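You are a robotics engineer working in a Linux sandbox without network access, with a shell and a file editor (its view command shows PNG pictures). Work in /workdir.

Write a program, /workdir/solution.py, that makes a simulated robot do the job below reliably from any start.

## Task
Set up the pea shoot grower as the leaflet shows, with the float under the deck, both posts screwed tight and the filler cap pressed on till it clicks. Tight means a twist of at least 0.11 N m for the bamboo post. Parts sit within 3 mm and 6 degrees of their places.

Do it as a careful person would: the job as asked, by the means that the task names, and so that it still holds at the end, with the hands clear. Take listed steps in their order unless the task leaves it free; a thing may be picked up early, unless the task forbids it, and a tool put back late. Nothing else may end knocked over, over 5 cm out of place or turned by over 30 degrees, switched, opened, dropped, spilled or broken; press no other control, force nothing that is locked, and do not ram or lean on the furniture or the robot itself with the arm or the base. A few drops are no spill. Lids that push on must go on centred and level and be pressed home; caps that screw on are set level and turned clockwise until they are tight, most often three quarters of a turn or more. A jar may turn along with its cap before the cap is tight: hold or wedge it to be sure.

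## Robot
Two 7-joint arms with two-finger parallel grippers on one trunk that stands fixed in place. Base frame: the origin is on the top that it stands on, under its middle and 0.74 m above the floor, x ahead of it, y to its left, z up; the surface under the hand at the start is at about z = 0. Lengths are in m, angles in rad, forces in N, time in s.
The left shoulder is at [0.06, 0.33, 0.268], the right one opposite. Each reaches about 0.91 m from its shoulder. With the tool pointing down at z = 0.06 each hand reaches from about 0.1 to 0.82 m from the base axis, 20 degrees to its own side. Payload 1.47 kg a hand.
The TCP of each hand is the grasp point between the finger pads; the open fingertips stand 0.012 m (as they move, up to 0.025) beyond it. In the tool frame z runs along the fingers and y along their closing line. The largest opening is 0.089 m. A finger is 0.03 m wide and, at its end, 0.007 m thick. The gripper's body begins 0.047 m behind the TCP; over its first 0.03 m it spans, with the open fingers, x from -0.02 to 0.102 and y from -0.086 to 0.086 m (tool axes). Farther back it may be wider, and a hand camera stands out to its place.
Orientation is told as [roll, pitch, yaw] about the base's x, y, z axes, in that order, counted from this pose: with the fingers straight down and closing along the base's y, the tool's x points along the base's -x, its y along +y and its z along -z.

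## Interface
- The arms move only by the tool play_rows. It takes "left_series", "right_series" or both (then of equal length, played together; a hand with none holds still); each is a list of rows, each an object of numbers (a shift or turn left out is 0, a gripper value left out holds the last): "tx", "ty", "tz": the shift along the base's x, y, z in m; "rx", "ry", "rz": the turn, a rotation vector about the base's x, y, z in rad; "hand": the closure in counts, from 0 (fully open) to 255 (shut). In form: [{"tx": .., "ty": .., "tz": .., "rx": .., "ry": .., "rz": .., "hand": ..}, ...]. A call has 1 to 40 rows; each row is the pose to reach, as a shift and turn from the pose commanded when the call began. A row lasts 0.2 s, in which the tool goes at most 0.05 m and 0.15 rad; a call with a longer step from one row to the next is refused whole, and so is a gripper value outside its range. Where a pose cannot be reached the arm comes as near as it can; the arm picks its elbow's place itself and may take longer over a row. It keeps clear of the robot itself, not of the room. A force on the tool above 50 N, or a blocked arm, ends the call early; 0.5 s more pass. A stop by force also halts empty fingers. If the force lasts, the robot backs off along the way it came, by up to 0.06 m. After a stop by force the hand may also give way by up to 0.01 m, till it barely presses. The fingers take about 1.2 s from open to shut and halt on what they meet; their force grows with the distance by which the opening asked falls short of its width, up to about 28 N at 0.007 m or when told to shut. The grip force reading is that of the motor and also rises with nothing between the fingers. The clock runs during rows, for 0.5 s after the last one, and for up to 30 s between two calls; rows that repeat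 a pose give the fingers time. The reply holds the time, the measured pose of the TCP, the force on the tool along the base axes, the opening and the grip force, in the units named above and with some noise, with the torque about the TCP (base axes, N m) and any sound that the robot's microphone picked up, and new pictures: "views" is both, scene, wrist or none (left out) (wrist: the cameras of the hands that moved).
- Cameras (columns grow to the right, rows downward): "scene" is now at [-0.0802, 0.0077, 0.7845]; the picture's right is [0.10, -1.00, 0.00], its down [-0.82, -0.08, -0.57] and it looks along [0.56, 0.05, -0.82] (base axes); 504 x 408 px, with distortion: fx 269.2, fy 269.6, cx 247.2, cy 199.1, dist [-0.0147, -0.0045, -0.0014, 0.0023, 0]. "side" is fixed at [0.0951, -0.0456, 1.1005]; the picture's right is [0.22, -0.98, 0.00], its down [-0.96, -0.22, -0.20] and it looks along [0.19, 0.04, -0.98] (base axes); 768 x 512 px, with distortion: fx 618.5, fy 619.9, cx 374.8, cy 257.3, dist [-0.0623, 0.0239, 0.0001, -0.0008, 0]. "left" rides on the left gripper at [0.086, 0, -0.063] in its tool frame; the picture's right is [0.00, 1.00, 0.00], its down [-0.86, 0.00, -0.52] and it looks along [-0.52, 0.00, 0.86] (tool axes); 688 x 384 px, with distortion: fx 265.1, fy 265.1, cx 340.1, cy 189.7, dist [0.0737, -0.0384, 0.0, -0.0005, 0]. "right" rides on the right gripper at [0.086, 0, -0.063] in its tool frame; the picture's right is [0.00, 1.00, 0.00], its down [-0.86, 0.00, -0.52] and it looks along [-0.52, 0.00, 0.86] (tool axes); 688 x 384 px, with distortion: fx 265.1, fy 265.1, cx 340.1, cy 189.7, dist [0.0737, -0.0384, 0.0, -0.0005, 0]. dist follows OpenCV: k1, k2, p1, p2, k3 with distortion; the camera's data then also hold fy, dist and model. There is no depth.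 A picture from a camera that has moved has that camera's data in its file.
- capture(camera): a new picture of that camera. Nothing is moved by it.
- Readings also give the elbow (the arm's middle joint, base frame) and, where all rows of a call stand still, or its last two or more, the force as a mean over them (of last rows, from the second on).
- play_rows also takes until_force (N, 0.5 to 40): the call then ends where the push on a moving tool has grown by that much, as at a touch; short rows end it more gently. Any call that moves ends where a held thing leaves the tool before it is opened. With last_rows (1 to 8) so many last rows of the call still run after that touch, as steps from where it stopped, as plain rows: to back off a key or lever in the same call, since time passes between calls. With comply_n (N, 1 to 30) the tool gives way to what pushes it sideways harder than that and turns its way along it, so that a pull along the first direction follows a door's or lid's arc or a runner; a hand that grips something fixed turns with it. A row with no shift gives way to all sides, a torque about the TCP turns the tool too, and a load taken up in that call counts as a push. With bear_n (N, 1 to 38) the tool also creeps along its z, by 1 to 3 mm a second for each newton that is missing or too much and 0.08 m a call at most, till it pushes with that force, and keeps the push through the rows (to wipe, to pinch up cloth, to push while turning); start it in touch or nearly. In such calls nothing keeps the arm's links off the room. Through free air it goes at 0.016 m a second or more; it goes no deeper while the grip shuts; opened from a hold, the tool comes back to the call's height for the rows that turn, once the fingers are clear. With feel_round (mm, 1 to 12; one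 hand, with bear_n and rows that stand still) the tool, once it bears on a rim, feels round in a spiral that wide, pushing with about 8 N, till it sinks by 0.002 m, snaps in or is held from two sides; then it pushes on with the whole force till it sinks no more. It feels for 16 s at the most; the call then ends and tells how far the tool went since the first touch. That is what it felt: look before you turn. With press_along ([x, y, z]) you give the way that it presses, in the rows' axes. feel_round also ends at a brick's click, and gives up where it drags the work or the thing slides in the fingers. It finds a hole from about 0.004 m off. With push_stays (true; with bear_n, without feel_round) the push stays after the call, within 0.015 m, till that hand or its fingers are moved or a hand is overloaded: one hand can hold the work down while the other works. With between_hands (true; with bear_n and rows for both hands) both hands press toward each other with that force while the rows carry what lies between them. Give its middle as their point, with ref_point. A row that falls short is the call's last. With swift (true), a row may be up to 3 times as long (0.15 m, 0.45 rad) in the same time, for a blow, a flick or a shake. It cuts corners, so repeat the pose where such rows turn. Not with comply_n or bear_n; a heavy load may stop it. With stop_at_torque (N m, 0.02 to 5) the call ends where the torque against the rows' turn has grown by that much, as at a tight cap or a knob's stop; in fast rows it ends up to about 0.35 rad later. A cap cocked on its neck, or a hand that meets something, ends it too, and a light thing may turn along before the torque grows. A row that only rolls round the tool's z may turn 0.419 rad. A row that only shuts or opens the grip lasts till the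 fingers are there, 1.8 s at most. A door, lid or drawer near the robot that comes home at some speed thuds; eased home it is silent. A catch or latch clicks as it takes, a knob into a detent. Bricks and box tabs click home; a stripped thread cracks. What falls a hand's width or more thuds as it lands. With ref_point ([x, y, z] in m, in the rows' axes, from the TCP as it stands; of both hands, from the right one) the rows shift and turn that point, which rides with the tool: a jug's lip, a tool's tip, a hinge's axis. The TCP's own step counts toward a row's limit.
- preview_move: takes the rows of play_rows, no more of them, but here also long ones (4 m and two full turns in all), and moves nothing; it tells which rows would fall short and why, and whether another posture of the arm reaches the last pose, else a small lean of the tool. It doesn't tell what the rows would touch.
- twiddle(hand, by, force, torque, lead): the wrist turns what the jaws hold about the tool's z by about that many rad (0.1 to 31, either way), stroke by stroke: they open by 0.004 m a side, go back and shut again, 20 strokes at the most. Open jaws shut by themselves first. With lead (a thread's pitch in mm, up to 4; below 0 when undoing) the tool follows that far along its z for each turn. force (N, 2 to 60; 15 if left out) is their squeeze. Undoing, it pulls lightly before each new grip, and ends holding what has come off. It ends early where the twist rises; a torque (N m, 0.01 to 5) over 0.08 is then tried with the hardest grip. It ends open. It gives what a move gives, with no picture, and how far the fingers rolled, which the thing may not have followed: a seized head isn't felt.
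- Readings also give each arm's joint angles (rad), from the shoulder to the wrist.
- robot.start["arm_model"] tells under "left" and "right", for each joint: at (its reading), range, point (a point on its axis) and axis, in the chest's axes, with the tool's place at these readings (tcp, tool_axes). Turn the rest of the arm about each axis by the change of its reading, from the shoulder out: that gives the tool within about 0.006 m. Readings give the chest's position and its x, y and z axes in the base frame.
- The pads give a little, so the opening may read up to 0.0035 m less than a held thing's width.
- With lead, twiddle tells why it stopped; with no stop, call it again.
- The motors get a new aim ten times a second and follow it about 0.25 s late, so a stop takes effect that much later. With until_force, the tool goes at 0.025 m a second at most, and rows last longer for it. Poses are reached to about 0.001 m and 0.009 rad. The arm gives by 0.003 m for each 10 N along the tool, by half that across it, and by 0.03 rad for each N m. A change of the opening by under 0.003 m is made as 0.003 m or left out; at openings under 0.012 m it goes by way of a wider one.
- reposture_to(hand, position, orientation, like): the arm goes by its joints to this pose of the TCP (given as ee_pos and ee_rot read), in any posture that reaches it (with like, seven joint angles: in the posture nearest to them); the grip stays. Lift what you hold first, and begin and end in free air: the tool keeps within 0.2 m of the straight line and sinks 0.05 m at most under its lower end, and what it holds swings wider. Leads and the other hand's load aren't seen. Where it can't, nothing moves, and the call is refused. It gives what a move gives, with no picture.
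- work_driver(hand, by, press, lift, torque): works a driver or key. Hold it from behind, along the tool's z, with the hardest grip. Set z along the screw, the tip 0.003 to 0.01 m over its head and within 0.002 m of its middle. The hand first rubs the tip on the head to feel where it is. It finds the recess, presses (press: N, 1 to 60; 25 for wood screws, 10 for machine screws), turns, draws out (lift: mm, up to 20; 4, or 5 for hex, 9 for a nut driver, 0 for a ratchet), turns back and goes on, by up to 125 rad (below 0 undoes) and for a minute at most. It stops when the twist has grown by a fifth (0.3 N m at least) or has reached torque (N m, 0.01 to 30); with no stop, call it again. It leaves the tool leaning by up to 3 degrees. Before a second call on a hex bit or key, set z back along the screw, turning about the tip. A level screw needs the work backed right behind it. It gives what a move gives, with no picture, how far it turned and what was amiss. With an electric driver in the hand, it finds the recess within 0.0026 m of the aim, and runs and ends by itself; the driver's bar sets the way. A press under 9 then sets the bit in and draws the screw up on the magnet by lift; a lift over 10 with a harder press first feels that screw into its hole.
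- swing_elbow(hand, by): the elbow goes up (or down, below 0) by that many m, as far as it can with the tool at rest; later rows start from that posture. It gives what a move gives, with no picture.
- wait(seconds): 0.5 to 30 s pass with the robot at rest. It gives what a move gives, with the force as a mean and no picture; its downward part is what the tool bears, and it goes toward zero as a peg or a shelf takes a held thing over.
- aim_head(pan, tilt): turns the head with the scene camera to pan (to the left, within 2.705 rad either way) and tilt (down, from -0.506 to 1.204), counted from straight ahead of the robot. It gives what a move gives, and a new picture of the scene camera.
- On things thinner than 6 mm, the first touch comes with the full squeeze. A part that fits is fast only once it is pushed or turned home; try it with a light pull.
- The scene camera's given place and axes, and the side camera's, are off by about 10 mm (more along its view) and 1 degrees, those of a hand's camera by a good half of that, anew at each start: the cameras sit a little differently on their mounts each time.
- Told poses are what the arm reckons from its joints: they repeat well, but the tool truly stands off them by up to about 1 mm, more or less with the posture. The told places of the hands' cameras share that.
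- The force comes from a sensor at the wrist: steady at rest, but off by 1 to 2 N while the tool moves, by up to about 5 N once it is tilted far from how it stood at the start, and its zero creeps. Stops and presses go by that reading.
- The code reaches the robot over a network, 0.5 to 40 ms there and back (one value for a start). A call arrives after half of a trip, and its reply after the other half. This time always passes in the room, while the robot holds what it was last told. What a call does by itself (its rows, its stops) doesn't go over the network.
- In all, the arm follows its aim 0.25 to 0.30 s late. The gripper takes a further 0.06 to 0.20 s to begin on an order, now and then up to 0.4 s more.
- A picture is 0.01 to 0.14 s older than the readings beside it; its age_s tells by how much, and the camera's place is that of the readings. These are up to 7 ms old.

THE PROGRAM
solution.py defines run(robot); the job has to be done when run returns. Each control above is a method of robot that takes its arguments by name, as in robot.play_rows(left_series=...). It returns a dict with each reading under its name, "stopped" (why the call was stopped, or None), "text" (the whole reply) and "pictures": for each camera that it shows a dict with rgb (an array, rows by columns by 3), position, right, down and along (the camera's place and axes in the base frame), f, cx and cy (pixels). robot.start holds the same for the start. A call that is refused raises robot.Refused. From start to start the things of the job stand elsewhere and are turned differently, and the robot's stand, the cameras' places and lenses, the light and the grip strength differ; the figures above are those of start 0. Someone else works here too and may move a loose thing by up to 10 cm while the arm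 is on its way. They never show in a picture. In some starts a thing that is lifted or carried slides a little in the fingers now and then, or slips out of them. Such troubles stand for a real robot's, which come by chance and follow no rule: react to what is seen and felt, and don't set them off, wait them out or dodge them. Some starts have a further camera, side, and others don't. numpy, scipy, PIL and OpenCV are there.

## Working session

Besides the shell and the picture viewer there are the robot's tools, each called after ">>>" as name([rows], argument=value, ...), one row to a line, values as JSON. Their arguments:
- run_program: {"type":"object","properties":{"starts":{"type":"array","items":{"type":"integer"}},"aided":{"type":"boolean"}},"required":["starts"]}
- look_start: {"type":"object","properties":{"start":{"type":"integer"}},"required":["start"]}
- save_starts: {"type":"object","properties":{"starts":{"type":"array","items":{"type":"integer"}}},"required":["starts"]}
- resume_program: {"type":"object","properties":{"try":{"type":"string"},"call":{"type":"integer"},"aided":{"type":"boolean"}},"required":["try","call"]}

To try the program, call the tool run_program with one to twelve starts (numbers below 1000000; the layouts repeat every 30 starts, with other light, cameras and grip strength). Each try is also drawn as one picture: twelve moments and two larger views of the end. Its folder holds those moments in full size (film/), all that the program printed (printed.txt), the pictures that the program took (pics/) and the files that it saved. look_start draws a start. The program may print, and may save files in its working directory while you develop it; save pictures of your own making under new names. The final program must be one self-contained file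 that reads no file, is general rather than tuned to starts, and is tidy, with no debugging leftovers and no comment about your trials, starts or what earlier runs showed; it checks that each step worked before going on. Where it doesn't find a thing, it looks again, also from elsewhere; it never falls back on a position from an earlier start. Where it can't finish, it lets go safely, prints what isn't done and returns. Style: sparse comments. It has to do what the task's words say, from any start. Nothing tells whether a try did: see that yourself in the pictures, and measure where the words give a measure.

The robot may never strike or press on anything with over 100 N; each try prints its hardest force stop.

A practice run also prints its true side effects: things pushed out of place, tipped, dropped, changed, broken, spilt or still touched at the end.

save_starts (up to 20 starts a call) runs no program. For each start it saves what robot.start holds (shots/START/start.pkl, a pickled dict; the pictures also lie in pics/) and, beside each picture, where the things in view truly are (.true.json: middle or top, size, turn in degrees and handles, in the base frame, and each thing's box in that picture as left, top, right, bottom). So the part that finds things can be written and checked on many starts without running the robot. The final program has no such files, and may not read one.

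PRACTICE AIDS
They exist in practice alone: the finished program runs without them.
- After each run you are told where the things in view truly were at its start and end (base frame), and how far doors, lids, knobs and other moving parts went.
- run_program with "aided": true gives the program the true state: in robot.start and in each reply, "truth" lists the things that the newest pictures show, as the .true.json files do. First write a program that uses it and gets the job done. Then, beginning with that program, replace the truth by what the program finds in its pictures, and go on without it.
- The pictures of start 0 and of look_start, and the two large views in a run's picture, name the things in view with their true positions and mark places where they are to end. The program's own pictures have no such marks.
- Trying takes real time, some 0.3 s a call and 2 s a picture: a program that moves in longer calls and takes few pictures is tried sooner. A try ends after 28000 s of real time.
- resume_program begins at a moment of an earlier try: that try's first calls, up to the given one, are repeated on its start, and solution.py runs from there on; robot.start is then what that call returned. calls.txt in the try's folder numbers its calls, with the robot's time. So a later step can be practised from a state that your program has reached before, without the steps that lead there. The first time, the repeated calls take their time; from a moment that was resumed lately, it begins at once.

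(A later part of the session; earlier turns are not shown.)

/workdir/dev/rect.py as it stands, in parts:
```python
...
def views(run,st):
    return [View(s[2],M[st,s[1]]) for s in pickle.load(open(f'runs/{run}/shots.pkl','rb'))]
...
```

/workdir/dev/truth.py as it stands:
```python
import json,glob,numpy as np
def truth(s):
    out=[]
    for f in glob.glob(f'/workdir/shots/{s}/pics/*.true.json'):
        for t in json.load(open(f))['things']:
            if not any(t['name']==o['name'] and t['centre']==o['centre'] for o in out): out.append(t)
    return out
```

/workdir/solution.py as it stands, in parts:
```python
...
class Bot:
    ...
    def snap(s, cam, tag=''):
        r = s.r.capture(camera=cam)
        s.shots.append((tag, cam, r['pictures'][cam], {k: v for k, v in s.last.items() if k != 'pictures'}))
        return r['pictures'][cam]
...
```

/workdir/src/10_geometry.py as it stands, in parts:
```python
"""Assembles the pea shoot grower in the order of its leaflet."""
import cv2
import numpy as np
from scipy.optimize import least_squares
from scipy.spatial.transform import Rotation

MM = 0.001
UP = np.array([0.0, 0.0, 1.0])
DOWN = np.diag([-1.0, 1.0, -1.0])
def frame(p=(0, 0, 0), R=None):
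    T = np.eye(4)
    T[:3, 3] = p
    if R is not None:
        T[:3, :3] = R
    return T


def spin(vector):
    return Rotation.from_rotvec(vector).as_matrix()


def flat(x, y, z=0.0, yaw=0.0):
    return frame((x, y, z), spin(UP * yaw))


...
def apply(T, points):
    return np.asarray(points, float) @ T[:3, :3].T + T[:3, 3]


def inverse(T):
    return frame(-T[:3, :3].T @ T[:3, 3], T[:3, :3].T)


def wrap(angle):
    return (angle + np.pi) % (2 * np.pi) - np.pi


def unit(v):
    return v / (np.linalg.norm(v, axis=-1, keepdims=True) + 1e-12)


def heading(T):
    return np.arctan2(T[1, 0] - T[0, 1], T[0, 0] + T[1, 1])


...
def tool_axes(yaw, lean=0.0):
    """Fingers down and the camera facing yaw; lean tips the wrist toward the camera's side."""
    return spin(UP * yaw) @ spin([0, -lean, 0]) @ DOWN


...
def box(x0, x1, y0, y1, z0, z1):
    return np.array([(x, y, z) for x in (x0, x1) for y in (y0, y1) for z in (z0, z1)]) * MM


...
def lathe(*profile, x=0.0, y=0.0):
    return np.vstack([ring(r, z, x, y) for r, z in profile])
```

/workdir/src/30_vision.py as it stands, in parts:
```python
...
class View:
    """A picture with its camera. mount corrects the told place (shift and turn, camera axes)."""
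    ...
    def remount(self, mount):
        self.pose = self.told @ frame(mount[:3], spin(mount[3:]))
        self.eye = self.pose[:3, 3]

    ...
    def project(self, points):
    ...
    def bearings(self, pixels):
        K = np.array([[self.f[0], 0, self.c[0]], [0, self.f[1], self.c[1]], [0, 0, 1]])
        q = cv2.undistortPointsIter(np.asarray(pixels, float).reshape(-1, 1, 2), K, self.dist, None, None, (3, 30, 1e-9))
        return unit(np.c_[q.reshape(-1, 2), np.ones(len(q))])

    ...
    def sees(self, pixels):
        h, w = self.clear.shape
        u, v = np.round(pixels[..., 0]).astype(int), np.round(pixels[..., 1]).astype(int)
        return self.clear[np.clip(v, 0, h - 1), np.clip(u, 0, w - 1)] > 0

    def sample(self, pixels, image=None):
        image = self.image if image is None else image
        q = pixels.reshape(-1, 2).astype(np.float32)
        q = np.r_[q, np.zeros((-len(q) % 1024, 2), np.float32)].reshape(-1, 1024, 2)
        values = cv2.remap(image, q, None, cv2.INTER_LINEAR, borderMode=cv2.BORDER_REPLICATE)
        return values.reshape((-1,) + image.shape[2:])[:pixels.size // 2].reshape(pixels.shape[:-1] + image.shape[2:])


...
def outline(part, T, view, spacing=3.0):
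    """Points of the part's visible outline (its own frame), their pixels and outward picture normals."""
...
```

View /workdir/tmp/a.png

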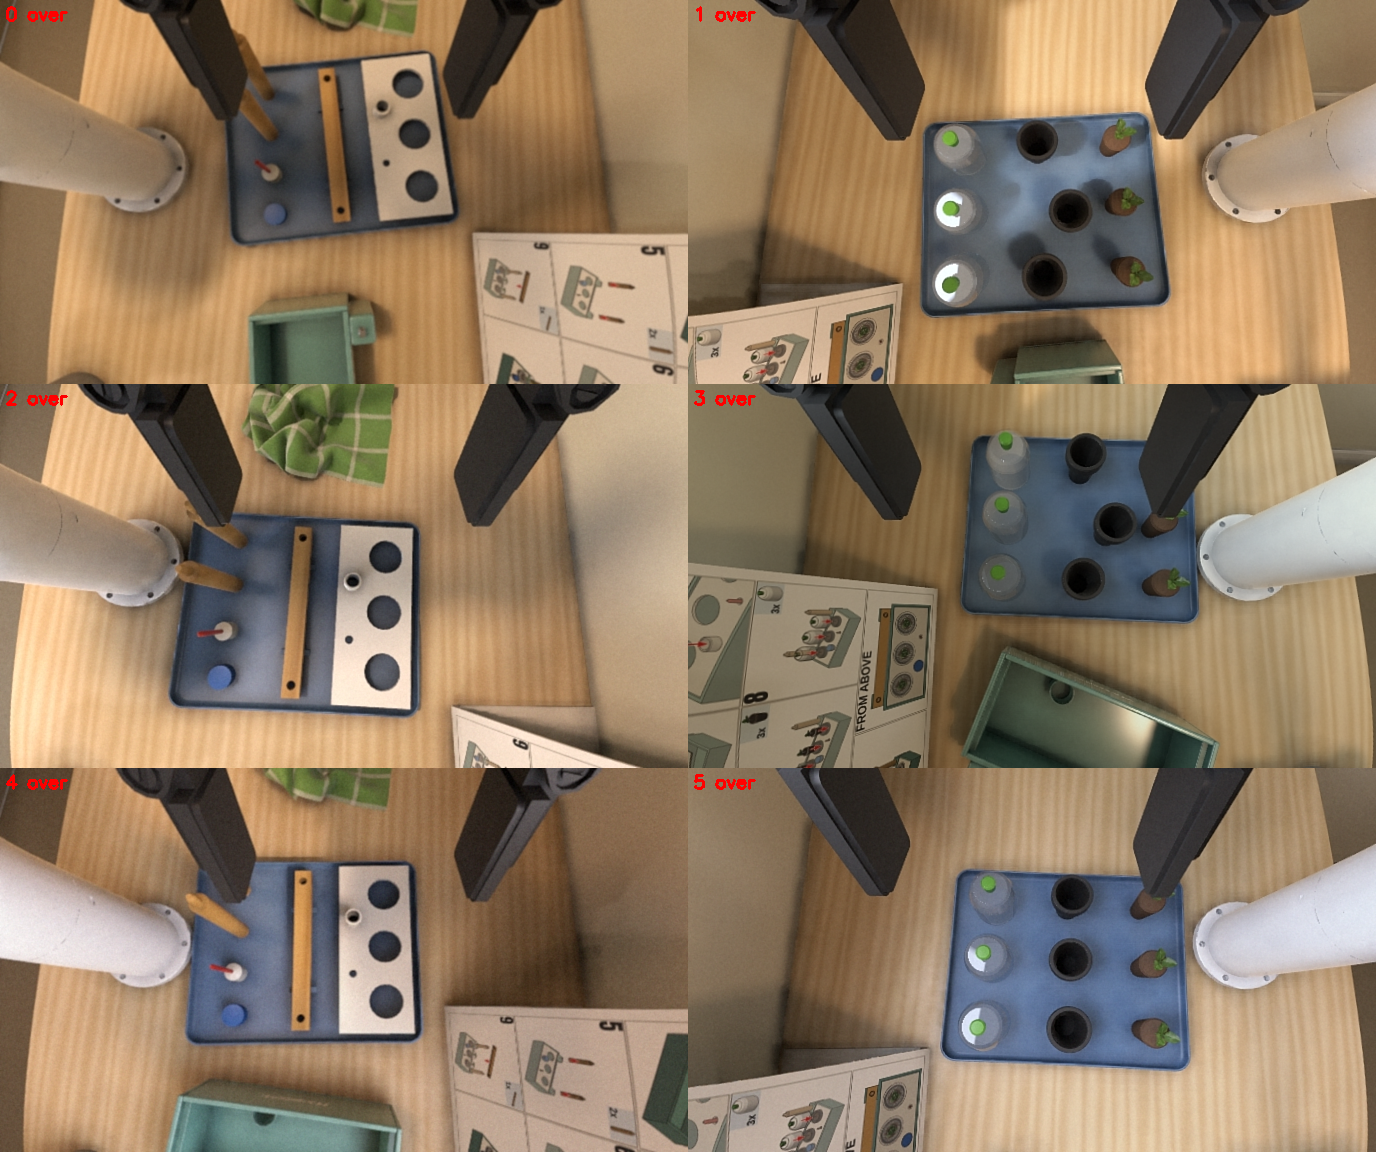

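```bash
cd /workdir; cat > src/20_parts.py <<'E'


class Part:
    """A part's shape as convex solids and upright holes (mm), and its looks.

    colour: log(R/G), log(G/B) and log brightness against the table's wood, with their spreads.
    hue: the direction in log RGB in which the part exceeds its surroundings."""

    def __init__(self, name, solids, colour, spread, hue, holes=(), faint=(), lowest=-1, turns=0):
        self.name, self.solids, self.holes, self.faint, self.lowest, self.turns = name, solids, holes, faint, lowest, turns
        self.colour, self.spread, self.hue = np.array(colour), np.array(spread), np.array(hue, float)
        self.corners = np.vstack(solids)
        self.height = self.corners[:, 2].max()
        self.cloud = thinned(np.vstack([edge_points(s) for s in solids]))


def edge_points(solid):
    hull = ConvexHull(solid)
    points = []
    for i, (face, others) in enumerate(zip(hull.simplices, hull.neighbors)):
        for k in np.flatnonzero((others > i) & (hull.equations[others, :3] @ hull.equations[i, :3] < 0.9999)):
            a, b = solid[np.delete(face, k)]
            points.append(np.linspace(a, b, 2 + int(np.linalg.norm(a - b) / 0.004)))
    return np.vstack(points)


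def thinned(points, cell=0.004):
    return points[np.unique(np.round(points / cell), axis=0, return_index=True)[1]]


POT_SEATS = [(x, 14.0) for x in (-77.5, 0.0, 77.5)]
STUDS = [(x, 72.8) for x in (-100.0, 100.0)]
STEM, NECK = (38.8, -32.0), (-38.8, -30.5)

TROUGH = Part("trough", [box(-127.7, 127.7, -57.7, 57.7, 0, 70), box(85, 114.7, 53, 87.7, 0, 69), box(-114.7, -85, 53, 87.7, 0, 69)],
              (-0.43, -0.18, -0.5), (0.12, 0.12, 0.7), (-1, 1, 0), lowest=60, turns=1)
DECK = Part("deck", [box(-120.8, 120.8, -50.8, 50.8, 0, 4), lathe((11, 4), (11, 22), x=NECK[0], y=NECK[1])],
            (-0.08, -0.2, 0.3), (0.1, 0.12, 0.5), (1, 0.5, 0), faint=(1,), turns=1,
            holes=[(x, y, 23.3, 0, 4) for x, y in POT_SEATS] + [(*STEM, 5.5, 0, 4), (*NECK, 8.6, 22, 22)])
RAIL = Part("rail", [box(-115.8, 115.8, -11.8, 11.8, 0, 12)], (0.12, 0.3, -0.1), (0.1, 0.2, 0.6), (1, 0, -0.5),
            holes=[(x, 0, 5.4, 12, 12) for x, _ in STUDS], turns=2)
FLOAT = Part("float", [lathe((11.8, 0), (11.8, 22.5)), lathe((2.5, 22), (2.5, 78), (1, 82))],
             (0.8, -0.2, -0.9), (0.35, 0.25, 0.7), (1, 0, 0))
CAP = Part("filler cap", [lathe((15.4, 0), (15.4, 15))], (-0.7, -0.85, -0.7), (0.2, 0.2, 0.6), (-1, 0, 1))
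POST = Part("post", [lathe((10.9, 0), (10.9, 114)), lathe((4.5, 114), (4.5, 128), (2.5, 132))],
            (0.15, 0.3, -0.4), (0.12, 0.22, 0.7), (1, 0, -1))
POT = Part("pot", [lathe((16.4, 0), (21.3, 45)), lathe((26.9, 45), (26.9, 55), (26, 56))],
           (-0.1, -0.25, -2.0), (0.25, 0.25, 0.6), (-0.3, -0.3, -0.4))
SEEDLING = Part("seedling", [lathe((12, 0), (18, 46), (16, 50)), lathe((3, 50), (14, 68), (8, 75))],
                (0.25, 0.05, -1.1), (0.15, 0.2, 0.7), (1, -1, 0), faint=(1,))
DOME = Part("dome", [lathe((7, 65), (8.8, 76.5), (7.3, 78)), lathe((30.5, 0), (30.5, 45), (21.5, 64))],
            (-0.5, 0.7, -0.2), (0.18, 0.35, 0.6), (0, 1, -1), faint=(1,))
E
sed -i 's/^from scipy.spatial.transform/from scipy.spatial import ConvexHull\nfrom scipy.spatial.transform/' src/10_geometry.py
cat > src/35_mount.py <<'E'


def shared_features(views):
    """For each pair of views, the bearings of the marks that both show."""
    sift = cv2.SIFT_create(contrastThreshold=0.012, enable_precise_upscale=True)
    marks = [sift.detectAndCompute(cv2.cvtColor(v.rgb, cv2.COLOR_RGB2GRAY), None) for v in views]
    pairs = []
    for (u, (ku, du)), (v, (kv, dv)) in combinations(zip(views, marks), 2):
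        if min(len(ku), len(kv)) < 2:
            continue
        alike = [a for a, b in cv2.BFMatcher().knnMatch(du, dv, k=2) if a.distance < 0.72 * b.distance]
        pixels = np.array([ku[m.queryIdx].pt + kv[m.trainIdx].pt for m in alike]).reshape(-1, 4)
        pixels = pixels[np.linalg.norm(pixels[:, :2] - pixels[:, 2:], axis=1) > 6]
        if len(pixels) > 3:
            pairs.append((u, v, u.bearings(pixels[:, :2]), v.bearings(pixels[:, 2:])))
    return pairs


def solve_mount(views):
    """The camera's mount at which rays to the same marks meet, its doubt (m), and the marks."""
    pairs = shared_features(views)
    if not pairs:
        return np.zeros(6), np.inf, np.zeros((0, 3))

    def rays(mount):
        for view in views:
            view.remount(mount)
        return [np.vstack(c) for c in zip(*[(a @ u.pose[:3, :3].T, b @ v.pose[:3, :3].T, 0 * a + u.eye, 0 * a + v.eye)
                                            for u, v, a, b in pairs])]

    def misses(mount):
        a, b, p, q = rays(mount)
        na, nb = np.cross(q - p, a), np.cross(q - p, b)
        return views[0].f[0] * (na * b).sum(1) / np.sqrt((na ** 2 + nb ** 2).sum(1) + 1e-12)

    mount = np.zeros(6)
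    for scale in (3, 1, 0.4):
        result = least_squares(lambda m: np.r_[misses(m), 40 * m], mount, loss="cauchy", f_scale=scale, x_scale=0.01)
        mount = result.x
    doubt = 0.4 * np.sqrt(np.trace(np.linalg.pinv(result.jac.T @ result.jac)[:3, :3]))
    a, b, p, q = rays(mount)
    normal = np.cross(a, b)
    depth = (np.cross(q - p, b) * normal).sum(1) / ((normal ** 2).sum(1) + 1e-12)
    good = (np.abs(misses(mount)) < 0.7) & (np.linalg.norm(normal, axis=1) > 0.15) & (depth > 0.05)
    return mount, doubt, (p + a * depth[:, None])[good]


def leaning_board(marks):
    """Points that fill the sloping plane on which most marks lie: the leaflet."""
    marks = marks[(marks[:, 0] > 0.45) & (marks[:, 2] > 0.02)]
    if len(marks) < 20:
        return np.zeros((0, 3))
    trios = marks[np.random.default_rng(0).integers(len(marks), size=(300, 3))]
    normals = unit(np.cross(trios[:, 1] - trios[:, 0], trios[:, 2] - trios[:, 0]))
    on = np.abs(marks @ normals.T - (normals * trios[:, 0]).sum(1)) < 0.004
    marks = marks[on[:, np.argmax(on.sum(0) * (np.abs(normals[:, 0]) > 0.5))]]
    slope = np.linalg.lstsq(np.c_[marks[:, 1:], np.ones(len(marks))], marks[:, 0], rcond=None)[0]
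    low, high = np.percentile(marks[:, 1], [0.5, 99.5])
    y, z = np.mgrid[low - 0.05:high + 0.05:0.008, 0:0.32:0.008].reshape(2, -1)
    return np.c_[slope[0] * y + slope[1] * z + slope[2], y, z]
E
sed -i 's/^import cv2$/from itertools import combinations, product\n\nimport cv2/' src/10_geometry.py
cat > src/40_arm.py <<'E'


OPEN = 0.0888
GRID = np.r_[[MM] * 3, [np.radians(0.5)] * 3]
ROW_KEYS = ("tx", "ty", "tz", "rx", "ry", "rz")


class Failed(Exception):
    pass


def posed(numbers):
    return frame(numbers[:3], Rotation.from_euler("xyz", numbers[3:]).as_matrix() @ DOWN)


def facing(T):
    return heading(T[:3, :3] @ DOWN)


def turn_between(A, B):
    return Rotation.from_matrix(B[:3, :3] @ A[:3, :3].T).as_rotvec()


class Arm:
    def __init__(self, robot, side):
        self.robot, self.side = robot, side
        self.sign = 1 if side == "left" else -1
        self.shoulder = np.array([0.06, 0.33 * self.sign])
        self.mount, self.bias = np.zeros(6), np.eye(4)
        self.read(robot.start)

    def read(self, reply):
        self.reply = reply
        self.told = np.r_[self.reading("ee_pos"), self.reading("ee_rot")]
        self.opening = float(self.reading("width"))
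        return reply

    def reading(self, name):
        return np.array(self.reply[f"{self.side}_{name}"], float)

    @property
    def pose(self):
        return posed(self.told) @ self.bias

    def azimuth(self, p):
        return np.arctan2(p[1] - self.shoulder[1], p[0] - self.shoulder[0])

    def twist(self, T):
        """About the last joint's angle: zero when the camera faces the arm's own shoulder."""
        return wrap(facing(T) - self.azimuth(T[:3, 3]) - np.pi)

    def between(self, A, B, stride):
        """Poses along the line from A to B, turning the way that the wrist's range allows."""
        t = np.linspace(0, 1, 101)[:, None]
        p = A[:3, 3] + t * (B[:3, 3] - A[:3, 3])
        twists = self.twist(A), self.twist(B)
        yaw = self.azimuth(p.T)[:, None] + np.pi + twists[0] + t * (twists[1] - twists[0])
        leans = [Rotation.from_matrix(spin(-UP * facing(T)) @ T[:3, :3] @ DOWN).as_rotvec() for T in (A, B)]
        turns = Rotation.from_rotvec(yaw * UP) * Rotation.from_rotvec(leans[0] + t * (leans[1] - leans[0]))
        steps = np.maximum(np.linalg.norm(np.diff(p, axis=0), axis=1) / stride, (turns[1:] * turns[:-1].inv()).magnitude() / 0.12)
        run = np.r_[0, np.cumsum(steps + 1e-9)]
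        at = np.interp(np.linspace(0, run[-1], int(np.ceil(run[-1] - 1e-3)) + 1)[1:-1], run, t[:, 0])
        return [frame(A[:3, 3] + s * (B[:3, 3] - A[:3, 3]), R @ DOWN) for s, R in zip(at, Slerp(t[:, 0], turns)(np.r_[at, 1]).as_matrix())] + [B]

    def rows(self, poses):
        here = self.pose
        return [dict(zip(ROW_KEYS, map(float, np.r_[T[:3, 3] - here[:3, 3], turn_between(here, T)]))) for T in poses]

    def play(self, rows, **options):
        return self.read(self.robot.play_rows(**{self.side + "_series": rows}, **options))

    def follow(self, poses, opening=None, views=None, **options):
        """Plays the poses in as few calls as will do. Tells whether nothing stopped the arm."""
        while poses:
            turned = np.cumsum([np.linalg.norm(turn_between(A, B)) for A, B in zip([self.pose] + poses, poses)])
            n = min(40, np.searchsorted(turned, 2.8))
            rows, poses = self.rows(poses[:n]), poses[n:]
            if opening is not None:
                rows[0]["hand"] = self.counts(opening)
            shown = {"views": views} if views and not poses else {}
            if self.play(rows, **shown, **options)["stopped"]:
                return False
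            if poses:
                poses = self.between(self.pose, poses[0], 0.04) + poses[1:]
        return True

    def move(self, *targets, stride=0.04, hold=0, **options):
        poses = []
        for A, B in zip((self.pose,) + targets, targets):
            poses += self.between(A, B, stride) + [B]
        return self.follow(poses[:-1] + [poses[-1]] * hold, **options)

    def snapped(self, T, point=np.zeros(3)):
        """The pose that the motors can hold and that best puts the tool's point where T has it."""
        T = T @ inverse(self.bias)
        angles = wrap(Rotation.from_matrix(T[:3, :3] @ DOWN).as_euler("xyz") - self.told[3:])
        S = posed(np.r_[0, 0, 0, self.told[3:] + np.round(angles / GRID[3:]) * GRID[3:]])
        S[:3, 3] = self.told[:3] + np.round((apply(T, point) - apply(S, point) - self.told[:3]) / MM) * MM
        return S @ self.bias

    def reaches(self, *targets):
        poses = []
        for A, B in zip((self.pose,) + targets, targets):
            poses += self.between(A, B, 0.04)[::-4][::-1]
        reply = self.robot.preview_move(**{self.side + "_series": self.rows(poses[-40:])})
        print('  preview', reply)  #D
        return not any("fall short" in key and value for key, value in reply.items())

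    @staticmethod
    def counts(opening):
        return int(np.clip(round((OPEN - opening) / OPEN * 255), 0, 255))

    def grip(self, opening):
        self.play([{"hand": self.counts(opening)}, {}])
        return self.opening

    def look(self, *targets, **options):
        """Moves, comes to rest and takes a picture with the hand's camera."""
        self.move(*(targets or [self.pose]), hold=2, views="wrist", **options)
        pictures = self.reply.get("pictures") or {}
        picture = pictures.get(self.side) or self.robot.capture(camera=self.side)["pictures"][self.side]
        view = View(picture, self.mount, self.opening)
        self.bias = inverse(posed(self.told)) @ view.tool
        keep_view(self, picture)  #D
        return view

    def unwind(self):
        """Brings the arm into its plain posture, elbow up, over its own side of the table."""
        joints = self.reading("joint angles")
        if abs(self.sign * joints[6] - self.twist(self.pose)) > 2 or abs(self.twist(self.pose)) > 2.9 or abs(self.told[1]) > 0.55:
            self.read(self.robot.reposture_to(hand=self.side, position=[0.36, 0.36 * self.sign, 0.33], orientation=[0, 0, 0.6 * self.sign],
                                              like=[0, -0.4, 0, 2.1, 0, 1.4, -2.5]))

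    def viewpoint(self, x, y, z, yaw, lean=0.0, ahead=0.0):
        """A pose given for the left arm, mirrored for the right; ahead swings the fingers forward."""
        return frame((x, y * self.sign, z), spin([0, -ahead, 0]) @ tool_axes(yaw * self.sign, lean))
E
sed -i 's/^from scipy.spatial.transform import Rotation/from scipy.spatial.transform import Rotation, Slerp/' src/10_geometry.py
cat > dev/head.py <<'E'

import pickle, time, builtins, traceback
np.set_printoptions(linewidth=220, suppress=True, precision=4)
_log = None
_shots = []
def print(*a):
    global _log
    _log = _log or open('log.txt', 'w')
    _log.write(' '.join(map(str, a)) + '\n'); _log.flush()
def say(*a):
    print(*a); builtins.print(*a)
def show(T):
    return '[%.1f %.1f %.1f | yaw %.1f tilt %.2f,%.2f]' % (*(T[:3, 3] * 1000), np.degrees(heading(T)), *np.degrees(T[:2, 2]))
def keep_view(arm, picture):
    print('  view', len(_shots), arm.side, 'bias', np.round(arm.bias[:3, 3] * 1000, 2), np.round(Rotation.from_matrix(arm.bias[:3, :3]).as_rotvec() * 1000, 1))
    _shots.append((str(len(_shots)), arm.side, picture, {k: v for k, v in arm.reply.items() if k != 'pictures'}, arm.mount))
class Spy:
    def __init__(s, robot): s._r = robot; s.start = robot.start; s.Refused = robot.Refused; s.n = 0
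    def __getattr__(s, name):
        f = getattr(s._r, name)
        def call(**k):
            s.n += 1
            r = f(**k)
            if name in ('preview_move', 'capture'): return r
            h = k.get('hand') or ('left' if 'left_series' in k else 'right')
            o = {a: (len(b) if a.endswith('series') else b) for a, b in k.items()}
            plain = ('ee_pos', 'ee_rot', 'contact_force', 'torque', 'width', 'gripper_force', 'joint angles', 'elbow', 'mean force', "tool's z of")
            extra = {a: b for a, b in r.items() if a not in ('t', 'text', 'pictures', 'truth', 'chest position', 'chest axes', 'head pan, tilt') and not a.endswith(plain) and b is not None}
            print('#%d t%.0f' % (s.n, r['t']), name, o, '->', r[h + '_ee_pos'], r[h + '_ee_rot'], 'F', r.get(h + '_mean force', r[h + '_contact_force']), 'M', r[h + '_torque'], 'w', r[h + '_width'], r[h + '_gripper_force'], 'j', np.round(r[h + '_joint angles'], 1), extra or '')
            return r
        return call
E
cat > dev/build.py <<'E'
import sys, glob, re
src = [open(f).read() for f in sorted(glob.glob('/workdir/src/*.py'))]
if len(sys.argv) > 1 and sys.argv[1] == 'final':
    text = ''.join(l for l in ''.join(src).splitlines(True) if not l.rstrip().endswith('#D'))
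else:
    text = src[0] + open('/workdir/dev/head.py').read() + ''.join(src[1:])
    if len(sys.argv) > 1: text += '\n\n' + open(sys.argv[1]).read()
    text += '''

_run = run
def run(robot):
    t0 = time.time()
    try:
        _run(Spy(robot))
    except Exception:
        say(traceback.format_exc())
    finally:
        pickle.dump(_shots, open('shots.pkl', 'wb')); say('real %.0f cpu %.0f' % (time.time() - t0, time.process_time()))
'''
open('/workdir/solution.py', 'w').write(text)
compile(text, 'solution.py', 'exec')
E
cat > tmp/t1.py <<'E'
CAL = [(0.44, 0.12, 0.28, 0.1, 0, 0.2), (0.44, -0.06, 0.21, -0.2, 0, 0.0), (0.44, -0.03, 0.21, 0.4, 0, 0.45), (0.46, -0.04, 0.26, 0.9, 0, 0.1),
       (0.47, 0.0, 0.22, 1.57, 0, 0.5), (0.46, 0.1, 0.28, 2.2, 0, 0.6), (0.46, 0.03, 0.22, 2.7, 0, 0.8)]
def run(robot):
    arms = [Arm(robot, s) for s in ('left', 'right')]
    for a in arms: a.unwind()
    arms[1].move(arms[1].viewpoint(0.36, 0.40, 0.33, 0.6))
    for a in arms:
        V = [a.look(a.viewpoint(0.34, 0.02, 0.28, 0.0, -0.4))]
        V += [a.look(a.viewpoint(*p)) for p in CAL]
        V += [a.look(a.viewpoint(0.40, 0.33, 0.28, 2.9)), a.look(a.viewpoint(0.33, 0.36, 0.28, 1.57, -0.4))]
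        a.mount, doubt, marks = solve_mount(V)
        print('MOUNT', a.side, a.mount * 1000, doubt * 1000, len(marks))
        a.move(a.viewpoint(0.36, 0.40, 0.33, 0.6))
    a.reaches(a.viewpoint(0.16, 0.33, 0.03, 3.1)); a.reaches(a.viewpoint(0.36, 0.33, 0.13, 3.1))
E
python3 dev/build.py tmp/t1.py
```

```text
(no output)
```

>>> run_program(starts=[1,19,27])

```text
start 1: the program ran to its end; ended at 62 s after 25 calls; force stops 0; side effects: none; picture: runs/010_start1/film.png
truly, at the start (base frame, m): grower trough middle [0.338, 0.048, 0.043], turned 25.0 degrees; water float middle [0.248, 0.328, 0.045], turned -93.0 degrees; pot deck middle [0.45, 0.351, 0.031], turned -94.0 degrees; plant pot middle [0.351, -0.172, 0.032], turned -88.0 degrees; seedling middle [0.246, -0.176, 0.041], turned -88.0 degrees; seedling dome middle [0.456, -0.168, 0.043], turned -88.0 degrees; plant pot middle [0.342, -0.269, 0.032], turned -84.0 degrees; seedling middle [0.249, -0.26, 0.041], turned -88.0 degrees; seedling dome middle [0.459, -0.252, 0.043], turned -88.0 degrees; plant pot middle [0.357, -0.341, 0.032], turned -88.0 degrees; seedling middle [0.252, -0.345, 0.041], turned -88.0 degrees; seedling dome middle [0.462, -0.337, 0.043], turned -88.0 degrees; bamboo rail middle [0.345, 0.357, 0.018], turned -93.0 degrees; filler cap middle [0.245, 0.268, 0.012], turned -93.0 degrees; bamboo post middle [0.256, 0.458, 0.07], turned -93.0 degrees; bamboo post middle [0.252, 0.393, 0.07], turned -93.0 degrees
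truly, at the end (base frame, m): grower trough middle [0.338, 0.048, 0.043], turned 25.0 degrees; water float middle [0.248, 0.328, 0.045], turned -93.0 degrees; pot deck middle [0.45, 0.351, 0.031], turned -94.0 degrees; plant pot middle [0.351, -0.172, 0.032], turned -88.0 degrees; seedling middle [0.246, -0.176, 0.041], turned -88.0 degrees; seedling dome middle [0.456, -0.168, 0.043], turned -88.0 degrees; plant pot middle [0.342, -0.269, 0.032], turned -84.0 degrees; seedling middle [0.249, -0.26, 0.041], turned -88.0 degrees; seedling dome middle [0.459, -0.252, 0.043], turned -88.0 degrees; plant pot middle [0.357, -0.341, 0.032], turned -88.0 degrees; seedling middle [0.252, -0.345, 0.041], turned -88.0 degrees; seedling dome middle [0.462, -0.337, 0.043], turned -88.0 degrees; bamboo rail middle [0.345, 0.357, 0.018], turned -93.0 degrees; filler cap middle [0.245, 0.268, 0.012], turned -93.0 degrees; bamboo post middle [0.256, 0.458, 0.07], turned -93.0 degrees; bamboo post middle [0.252, 0.393, 0.07], turned -93.0 degrees
real 49 cpu 8

start 19: the program ran to its end; ended at 67 s after 26 calls; force stops 0; side effects: none; picture: runs/010_start19/film.png
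truly, at the start (base frame, m): grower trough middle [0.307, 0.172, 0.043], turned -3.0 degrees; water float middle [0.199, 0.412, 0.045], turned -93.0 degrees; pot deck middle [0.4, 0.436, 0.031], turned -93.0 degrees; plant pot middle [0.293, -0.096, 0.032], turned -86.0 degrees; seedling middle [0.188, -0.102, 0.041], turned -86.0 degrees; seedling dome middle [0.397, -0.089, 0.043], turned -86.0 degrees; plant pot middle [0.322, -0.165, 0.032], turned 84.0 degrees; seedling middle [0.193, -0.187, 0.041], turned -86.0 degrees; seedling dome middle [0.403, -0.174, 0.043], turned -86.0 degrees; plant pot middle [0.303, -0.265, 0.032], turned -86.0 degrees; seedling middle [0.198, -0.272, 0.041], turned -86.0 degrees; seedling dome middle [0.408, -0.259, 0.043], turned -86.0 degrees; bamboo rail middle [0.295, 0.441, 0.018], turned -93.0 degrees; filler cap middle [0.195, 0.352, 0.012], turned -93.0 degrees; bamboo post middle [0.206, 0.542, 0.07], turned -93.0 degrees; bamboo post middle [0.202, 0.477, 0.07], turned -93.0 degrees
truly, at the end (base frame, m): grower trough middle [0.307, 0.172, 0.043], turned -3.0 degrees; water float middle [0.199, 0.412, 0.045], turned -93.0 degrees; pot deck middle [0.4, 0.436, 0.031], turned -93.0 degrees; plant pot middle [0.293, -0.096, 0.032], turned -86.0 degrees; seedling middle [0.188, -0.102, 0.041], turned -86.0 degrees; seedling dome middle [0.397, -0.089, 0.043], turned -86.0 degrees; plant pot middle [0.322, -0.165, 0.032], turned 84.0 degrees; seedling middle [0.193, -0.187, 0.041], turned -86.0 degrees; seedling dome middle [0.403, -0.174, 0.043], turned -86.0 degrees; plant pot middle [0.303, -0.265, 0.032], turned -86.0 degrees; seedling middle [0.198, -0.272, 0.041], turned -86.0 degrees; seedling dome middle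 [0.408, -0.259, 0.043], turned -86.0 degrees; bamboo rail middle [0.295, 0.441, 0.018], turned -93.0 degrees; filler cap middle [0.195, 0.352, 0.012], turned -93.0 degrees; bamboo post middle [0.206, 0.542, 0.07], turned -93.0 degrees; bamboo post middle [0.202, 0.477, 0.07], turned -93.0 degrees
real 53 cpu 8

start 27: the program ran to its end; ended at 61 s after 25 calls; force stops 0; side effects: none; picture: runs/010_start27/film.png
truly, at the start (base frame, m): grower trough middle [0.325, 0.116, 0.043], turned 13.0 degrees; water float middle [0.236, 0.374, 0.045], turned -91.0 degrees; pot deck middle [0.436, 0.406, 0.031], turned -91.0 degrees; plant pot middle [0.337, -0.142, 0.032], turned -89.0 degrees; seedling middle [0.232, -0.144, 0.041], turned -89.0 degrees; seedling dome middle [0.442, -0.139, 0.043], turned -89.0 degrees; plant pot middle [0.339, -0.227, 0.032], turned -89.0 degrees; seedling middle [0.234, -0.229, 0.041], turned -89.0 degrees; seedling dome middle [0.444, -0.224, 0.043], turned -89.0 degrees; plant pot middle [0.341, -0.312, 0.032], turned -89.0 degrees; seedling middle [0.236, -0.314, 0.041], turned -89.0 degrees; seedling dome middle [0.446, -0.309, 0.043], turned -89.0 degrees; bamboo rail middle [0.315, 0.426, 0.016], turned -110.0 degrees; filler cap middle [0.235, 0.314, 0.012], turned -91.0 degrees; bamboo post middle [0.238, 0.504, 0.07], turned -91.0 degrees; bamboo post middle [0.237, 0.439, 0.07], turned -91.0 degrees
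truly, at the end (base frame, m): grower trough middle [0.325, 0.116, 0.043], turned 13.0 degrees; water float middle [0.236, 0.374, 0.045], turned -91.0 degrees; pot deck middle [0.436, 0.406, 0.031], turned -91.0 degrees; plant pot middle [0.337, -0.142, 0.032], turned -89.0 degrees; seedling middle [0.232, -0.144, 0.041], turned -89.0 degrees; seedling dome middle [0.442, -0.139, 0.043], turned -89.0 degrees; plant pot middle [0.339, -0.227, 0.032], turned -89.0 degrees; seedling middle [0.234, -0.229, 0.041], turned -89.0 degrees; seedling dome middle [0.444, -0.224, 0.043], turned -89.0 degrees; plant pot middle [0.341, -0.312, 0.032], turned -89.0 degrees; seedling middle [0.236, -0.314, 0.041], turned -89.0 degrees; seedling dome middle [0.446, -0.309, 0.043], turned -89.0 degrees; bamboo rail middle [0.315, 0.426, 0.016], turned -110.0 degrees; filler cap middle [0.235, 0.314, 0.012], turned -91.0 degrees; bamboo post middle [0.238, 0.504, 0.07], turned -91.0 degrees; bamboo post middle [0.237, 0.439, 0.07], turned -91.0 degrees
real 48 cpu 5
```

```bash
cd /workdir; cut -c1-260 runs/010_start19/log.txt; grep MOUNT runs/010*/log.txt; cat runs/010_start19/calls.txt | head -5; ls runs/010_start19 runs/010_start19/pics | head -30
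```

```text
#1 t6 reposture_to {'hand': 'left', 'position': [0.36, 0.36, 0.33], 'orientation': [0, 0, 0.6], 'like': [0, -0.4, 0, 2.1, 0, 1.4, -2.5]} -> [0.3598, 0.3595, 0.3304] [0.0, 0.0, 0.599] F [0.0, -0.1, 0.1] M [0.02, 0.0, 0.0] w 0.0889 0.0 j [ 0.2 -0.6 -0.2  2.3 -0.
#2 t9 play_rows {'right_series': 10} -> [0.3608, -0.399, 0.3297] [0.0, -0.001, -0.595] F [0.3, 0.2, 0.3] M [-0.02, 0.04, -0.02] w 0.0889 0.0 j [ 0.3 -0.6 -0.4  2.3 -0.2  1.5 -2.5] 
#3 t12 play_rows {'left_series': 11, 'views': 'wrist'} -> [0.3399, 0.0201, 0.2796] [0.005, 0.396, 0.002] F [-0.08, -1.15, -0.27] M [0.09, -0.04, -0.03] w 0.0889 0.0 j [ 0.6  0.   0.1  1.8  0.2  1.6 -2.5] 
  view 0 left bias [0.75 0.2  0.71] [ 0.3  1.2 -1.1]
#4 t14 play_rows {'left_series': 8, 'views': 'wrist'} -> [0.441, 0.1203, 0.2803] [-0.026, -0.196, 0.098] F [0.45, 0.14, 0.25] M [-0.01, 0.02, 0.0] w 0.0889 0.0 j [ 0.5 -0.3  0.   2.2 -0.1  1.  -2.5] 
  view 1 left bias [ 1.5   0.23 -0.  ] [-0.8  1.7 -2.6]
#5 t16 play_rows {'left_series': 7, 'views': 'wrist'} -> [0.442, -0.0607, 0.2104] [0.001, -0.003, -0.201] F [0.1, -0.66, 0.06] M [0.05, -0.03, 0.0] w 0.0889 0.0 j [ 0.7  0.3  0.2  1.8 -0.   1.1 -2.5] 
  view 2 left bias [ 1.18 -0.11  0.24] [-0.3  1.2 -1.7]
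#6 t18 play_rows {'left_series': 9, 'views': 'wrist'} -> [0.4411, -0.0297, 0.2102] [-0.183, -0.408, 0.437] F [0.2, 0.4, 0.3] M [-0.03, 0.05, -0.01] w 0.0889 0.1 j [ 0.7  0.   0.1  2.2 -0.5  0.7 -1.5] 
  view 3 left bias [ 0.69  0.44 -0.22] [-1.2 -0.3 -1.7]
#7 t21 play_rows {'left_series': 8, 'views': 'wrist'} -> [0.4607, -0.0397, 0.2604] [-0.082, -0.068, 0.897] F [0.01, -0.05, 0.29] M [0.02, 0.01, 0.0] w 0.0889 0.0 j [ 0.7  0.2  0.1  1.8 -0.1  1.1 -1.4] 
  view 4 left bias [0.66 0.85 0.03] [-0.1  0.4 -1.3]
#8 t23 play_rows {'left_series': 9, 'views': 'wrist'} -> [0.4708, -0.0005, 0.2195] [-0.501, 0.007, 1.571] F [0.32, 0.44, -0.02] M [-0.06, 0.04, -0.03] w 0.0889 0.0 j [ 0.7 -0.   0.1  2.2 -0.6  0.6 -0.4] 
  view 5 left bias [ 0.25  1.13 -0.59] [ 0.4 -0.5 -0.2]
#9 t25 play_rows {'left_series': 8, 'views': 'wrist'} -> [0.4616, 0.1007, 0.2796] [-0.503, 0.331, 2.112] F [0.26, 0.76, 0.34] M [-0.06, 0.08, -0.04] w 0.0889 0.1 j [ 0.6 -0.4  0.1  2.4 -0.6  0.6  0.1] 
  view 6 left bias [-0.15  0.48 -0.59] [ 0.5 -0.3 -1.5]
#10 t27 play_rows {'left_series': 7, 'views': 'wrist'} -> [0.4601, 0.0298, 0.2204] [-0.412, 0.707, 2.543] F [0.5, 0.36, 0.2] M [-0.05, 0.09, -0.04] w 0.0889 0.1 j [ 0.3 -0.2  0.4  2.4 -1.1  0.5  1.3] 
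  view 7 left bias [-0.35  0.21 -0.59] [ 0.7 -0.5 -1.9]
#11 t30 play_rows {'left_series': 10, 'views': 'wrist'} -> [0.4009, 0.3303, 0.28] [-0.004, 0.0, 2.899] F [-0.27, 0.38, 0.29] M [0.02, 0.01, 0.0] w 0.0889 0.0 j [ 0.5 -0.5 -0.4  2.3 -0.2  1.3 -0. ] 
  view 8 left bias [-0.61  0.6   0.16] [-0.8  0.7 -2.2]
#12 t33 play_rows {'left_series': 14, 'views': 'wrist'} -> [0.3306, 0.3607, 0.2799] [0.003, 0.4, 1.571] F [-0.04, -0.13, 0.0] M [0.05, 0.02, 0.04] w 0.0889 0.1 j [ 0.8 -1.1 -0.8  2.5 -0.3  1.5 -1.3] 
  view 9 left bias [0.29 0.78 0.29] [ 0.4  0.6 -1.2]
MOUNT left [ -2.0369  -2.7307 -11.5303  -8.091    2.529   -5.1643] 0.13548760987384023 2752
#13 t37 play_rows {'left_series': 9} -> [0.3615, 0.3998, 0.3305] [-0.007, -0.002, 0.595] F [-0.1, -0.2, 0.0] M [0.03, -0.03, 0.0] w 0.0889 0.1 j [ 1.1 -1.  -0.8  2.2 -0.6  1.7 -2.1] 
#14 t40 play_rows {'right_series': 12, 'views': 'wrist'} -> [0.34, -0.0206, 0.2797] [-0.004, 0.401, -0.007] F [-0.09, 0.94, -0.05] M [-0.03, -0.01, 0.01] w 0.0889 0.1 j [ 0.7  0.  -0.   1.8  0.3  1.6 -2.5] 
  view 10 right bias [0.87 0.51 0.09] [-0.4  1.3 -1.4]
#15 t43 play_rows {'right_series': 8, 'views': 'wrist'} -> [0.4402, -0.1204, 0.28] [0.021, -0.195, -0.101] F [0.01, 0.27, -0.21] M [-0.06, -0.03, -0.02] w 0.0889 0.1 j [ 0.6 -0.3 -0.1  2.2 -0.1  1.  -2.4] 
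  view 11 right bias [ 0.55  0.03 -0.32] [-1.   0.7 -1.7]
#16 t45 play_rows {'right_series': 7, 'views': 'wrist'} -> [0.4402, 0.0591, 0.2098] [-0.003, -0.005, 0.197] F [0.1, 0.53, -0.1] M [-0.01, 0.01, -0.01] w 0.0889 0.0 j [ 0.7  0.3  0.1  1.8 -0.   1.1 -2.5] 
  view 12 right bias [ 0.48  0.55 -0.49] [-0.5  0.5 -1.4]
#17 t48 play_rows {'right_series': 9, 'views': 'wrist'} -> [0.4411, 0.0302, 0.2097] [0.189, -0.414, -0.442] F [0.31, 0.23, 0.16] M [-0.03, 0.05, -0.02] w 0.0889 0.2 j [ 0.8  0.   0.   2.2 -0.5  0.7 -1.5] 
  view 13 right bias [ 0.63  0.12 -0.46] [-1.   1.1 -2.5]
#18 t50 play_rows {'right_series': 8, 'views': 'wrist'} -> [0.4606, 0.0388, 0.2598] [0.077, -0.061, -0.904] F [-0.08, 0.26, -0.19] M [-0.05, -0.02, 0.0] w 0.0889 0.1 j [ 0.8  0.2  0.   1.8 -0.1  1.1 -1.4] 
  view 14 right bias [ 0.76  0.08 -0.43] [ 0.4  2.  -2.5]
#19 t52 play_rows {'right_series': 9, 'views': 'wrist'} -> [0.4704, 0.0004, 0.2198] [0.501, -0.002, -1.571] F [0.49, 0.24, 0.29] M [-0.04, 0.07, -0.02] w 0.0889 0.2 j [ 0.8 -0.   0.   2.2 -0.6  0.7 -0.4] 
  view 15 right bias [ 0.3  -0.44 -0.44] [-0.4  1.8 -2.1]
#20 t54 play_rows {'right_series': 8, 'views': 'wrist'} -> [0.4605, -0.1015, 0.2791] [0.506, 0.337, -2.119] F [0.5, -0.1, 0.34] M [-0.03, 0.08, -0.03] w 0.0889 0.1 j [ 0.7 -0.4 -0.   2.4 -0.6  0.7  0.1] 
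  view 16 right bias [ 0.09 -0.71 -0.62] [ 0.3  1.5 -1. ]
#21 t56 play_rows {'right_series': 7, 'views': 'wrist'} -> [0.4607, -0.0302, 0.2202] [0.412, 0.707, -2.543] F [0.41, 0.42, 0.17] M [-0.05, 0.07, -0.04] w 0.0889 0.2 j [ 0.5 -0.1  0.3  2.4 -1.2  0.5  1.3] 
  view 17 right bias [ 0.16 -0.51 -0.57] [ 1.5  0.5 -1.5]
#22 t59 play_rows {'right_series': 10, 'views': 'wrist'} -> [0.4001, -0.3306, 0.2796] [0.0, -0.004, -2.901] F [-0.12, -0.27, 0.19] M [-0.03, 0.05, -0.01] w 0.0889 0.1 j [ 0.6 -0.5 -0.5  2.3 -0.2  1.3 -0. ] 
  view 18 right bias [-0.2  -0.23 -0.54] [-0.1  1.2 -2.2]
#23 t62 play_rows {'right_series': 14, 'views': 'wrist'} -> [0.331, -0.3599, 0.2796] [0.0, 0.403, -1.579] F [-0.03, 0.33, -0.13] M [-0.07, 0.01, -0.01] w 0.0889 0.1 j [ 0.8 -1.1 -0.8  2.5 -0.4  1.5 -1.2] 
  view 19 right bias [ 0.46 -0.54 -0.43] [ 1.4  0.7 -1.1]
MOUNT right [-2.067   3.5149  9.7933  9.1023 -3.0191  7.9871] 0.1651226428778375 1918
#24 t67 play_rows {'right_series': 9} -> [0.36, -0.4007, 0.3301] [-0.004, 0.0, -0.594] F [-0.2, 0.2, -0.1] M [-0.04, -0.03, 0.01] w 0.0889 0.1 j [ 1.1 -1.1 -0.8  2.2 -0.7  1.8 -2. ] 
  preview {'stopped': None, 'text': 'right hand would fall short: row 6 (row 6: joint 2, 4 at its end (1 is at the shoulder); short by 0.079 m and 0.489 rad; no clear posture reaches the last pose from here; it does with the tool turned by [-0.384, 0.349, 0.0]
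  preview {'stopped': None, 'text': 'every row is in reach', 'every row is in reach': '', 'pictures': {}}
real 53 cpu 8
runs/010_start1/log.txt:MOUNT left [-4.9293  1.5244  2.9249  1.3423 -0.5509 -0.9888] 0.16842557317882867 2494
runs/010_start1/log.txt:MOUNT right [-0.3631 -1.556  -2.1587  5.3675 -1.2074 -0.337 ] 0.17439804759423128 2371
runs/010_start19/log.txt:MOUNT left [ -2.0369  -2.7307 -11.5303  -8.091    2.529   -5.1643] 0.13548760987384023 2752
runs/010_start19/log.txt:MOUNT right [-2.067   3.5149  9.7933  9.1023 -3.0191  7.9871] 0.1651226428778375 1918
runs/010_start27/log.txt:MOUNT left [ 2.6818 -0.8812  9.9649  2.6201  0.2612  3.9812] 0.16930505789496123 2286
runs/010_start27/log.txt:MOUNT right [  5.2303   3.0595  -2.5205 -12.2977   8.6952 -12.1901] 0.2114722828428173 2013
1 5.8 s reposture_to
2 9.1 s play_rows
3 11.9 s play_rows
4 14.1 s play_rows
5 16.1 s play_rows
runs/010_start19:
calls.txt
film
film.png
log.txt
pics
printed.txt
shots.pkl
solution.py

runs/010_start19/pics:
000_left.json
000_left.png
000_right.json
000_right.png
000_scene.json
000_scene.png
000_side.json
000_side.png
004_left.json
004_left.png
006_left.json
006_left.png
007_left.json
007_left.png
008_left.json
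008_left.png
010_left.json
010_left.png
011_left.json
```

```bash
cd /workdir; cat > dev/lib.py <<'E'
import sys, glob, pickle, json, time
sys.path.insert(0, '/workdir/dev')
for f in sorted(glob.glob('/workdir/src/*.py')):
    exec(compile(''.join(l if not l.rstrip().endswith('#D') else '\n' for l in open(f)), f, 'exec'))
np.set_printoptions(linewidth=220, suppress=True, precision=2)
from truth import truth
def show(T): return '[%.1f %.1f %.1f | yaw %.1f tilt %.2f,%.2f]' % (*(T[:3, 3] * 1000), np.degrees(heading(T)), *np.degrees(T[:2, 2]))
NAMES = {'grower trough': TROUGH, 'water float': FLOAT, 'pot deck': DECK, 'plant pot': POT, 'seedling': SEEDLING, 'seedling dome': DOME, 'bamboo rail': RAIL, 'filler cap': CAP, 'bamboo post': POST}
def true_things(st):
    out = []
    for t in truth(st % 30):
        p = NAMES[t['name']]; T = flat(*t['centre'][:2], t['foot_top_z'][0], np.radians(t['yaw']))
        if p is TROUGH: T = T @ frame((0, -0.015, 0))
        out.append((p, T))
    return out
def load(run):
    S = pickle.load(open(f'/workdir/runs/{run}/shots.pkl', 'rb'))
    M = {}
    for l in open(f'/workdir/runs/{run}/log.txt'):
        if l.startswith('MOUNT'): M[l.split()[1]] = np.array(l[l.index('[') + 1:l.index(']')].split(), float) / 1000
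    V = []
    for s in S:
        v = View(s[2], M.get(s[1], s[4]), s[3][s[1] + '_width']); v.side = s[1]; v.reply = s[3]; V.append(v)
    return V
def draw(v, items, scale=1.1, tag=''):
    im = cv2.resize(np.ascontiguousarray(v.rgb[:, :, ::-1]), None, fx=scale, fy=scale, interpolation=cv2.INTER_CUBIC)
    for part, T in items:
        P, px, n = outline(part, T, v)
        for p in (px + 0.5) * scale - 0.5: cv2.circle(im, tuple(np.round(p * 16).astype(int)), 8, (0, 0, 255), -1, cv2.LINE_AA, 4)
    im = np.ascontiguousarray(im[::-1, ::-1]); cv2.putText(im, str(tag), (5, 20), 0, 0.6, (0, 255, 255), 2)
    return im
def sheet(ims, cols=2, out='/workdir/tmp/a.png'):
    ims = list(ims)
    while len(ims) % cols: ims.append(ims[0] * 0)
    cv2.imwrite(out, np.vstack([np.hstack(ims[i:i + cols]) for i in range(0, len(ims), cols)]))
E
cat > tmp/c1.py <<'E'
exec(open('dev/lib.py').read())
SK={TROUGH:np.r_[[(x,y,70) for x in np.linspace(-125,125,12) for y in(-55,55)],[(x,y,35) for x in (-90,-30,30,90) for y in (-25,25)]],
 DECK:[(x,y,4) for x in (-110,-70,0,70,110) for y in(-35,44)], RAIL:[(x,0,12) for x in np.linspace(-85,85,8)], FLOAT:[(0,0,z) for z in (40,50,60,70)],
 CAP:[(x,y,15) for x in(-6,6) for y in (-6,6)], POST:[(0,0,z) for z in range(10,115,15)], POT:[(x,y,z) for x in(-8,8) for y in (-8,8) for z in (15,45)],
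 SEEDLING:[(x,y,z) for x in(-6,6) for y in (-6,6) for z in (10,25)], DOME:[(x,y,74) for x in(-3,3) for y in (-3,3)]}
def feat(c):
    l=np.log(c+4); return np.stack([l[...,0]-l[...,1],l[...,1]-l[...,2],l.mean(-1)],-1)
data=[]
for st in (1,19,27):
    V=load(f'010_start{st}')
    data+=[(st,[V[i] for i in (0,8,9)]),(st,[V[i] for i in (10,18,19)])]
M=pickle.load(open('tmp/mounts.pkl','rb'))
for st in (0,7,24):
    S=pickle.load(open(f'runs/006_start{st}/shots.pkl','rb'))
    for h in ('left','right'): data.append((st,[View(s[2],M[st,h],.0888) for s in S if s[1]==h and s[0] in('over','trough')]))
for st in range(30):
    s=pickle.load(open(f'shots/{st}/start.pkl','rb'))
    for h in ('left','right'): data.append((st,[View(s['pictures'][h],opening=.0888)]))
G=np.c_[np.mgrid[.05:.6:.01,-.65:.65:.01].reshape(2,-1).T,np.zeros(55*130)]
R={p.name:[] for p in SK}; R['tray']=[]
for k,(st,V) in enumerate(data):
    W=[]
    for v in V:
        px=v.project(G); f=feat(v.sample(px[v.sees(px)])); w=f[:,0]+f[:,1]; W.append(np.median(f[w>np.percentile(w,65)],0))
    if k<12: print(st,*W)
    for v,w in zip(V,W):
        for p,T in true_things(st):
            if k>=12 and p not in (TROUGH,DECK,POT): continue
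            px=v.project(apply(T,np.array(SK[p])*MM))
            if v.sees(px).mean()>.9: R[p.name].append(np.median(feat(v.sample(px)),0)-w)
            if p in (POT,CAP) and k<12:
                px=v.project(apply(T,[[.045,0,0]]))
                if v.sees(px).all(): R['tray'].append(feat(v.sample(px))[0]-w)
for n,r in R.items():
    r=np.array(r); print(n,len(r),*np.percentile(r,[3,50,97],axis=0).T)
E
python3 tmp/c1.py
```

```text
1 [0.25 0.33 4.98] [0.26 0.35 4.81] [0.26 0.35 4.81]
1 [0.28 0.35 4.86] [0.28 0.36 4.87] [0.3  0.39 4.71]
19 [0.21 0.25 4.88] [0.25 0.31 4.78] [0.25 0.32 4.77]
19 [0.15 0.21 5.15] [0.16 0.24 4.92] [0.15 0.23 4.98]
27 [0.25 0.32 5.  ] [0.26 0.35 5.05] [0.27 0.36 4.93]
27 [0.28 0.34 4.85] [0.27 0.35 4.97] [0.29 0.37 4.87]
0 [0.29 0.45 4.82] [0.27 0.43 4.79]
0 [0.26 0.42 4.86] [0.27 0.41 4.86]
7 [0.24 0.34 4.96] [0.23 0.34 5.04]
7 [0.2  0.41 4.58] [0.24 0.43 4.64]
24 [0.28 0.36 4.73] [0.26 0.34 4.82]
24 [0.18 0.25 4.93] [0.18 0.24 4.89]Traceback (most recent call last):
  File "/workdir/tmp/c1.py", line 27, in <module>
    for p,T in true_things(st):
               ~~~~~~~~~~~^^^^
  File "<string>", line 12, in true_things
KeyError: 'grower leaflet'
```

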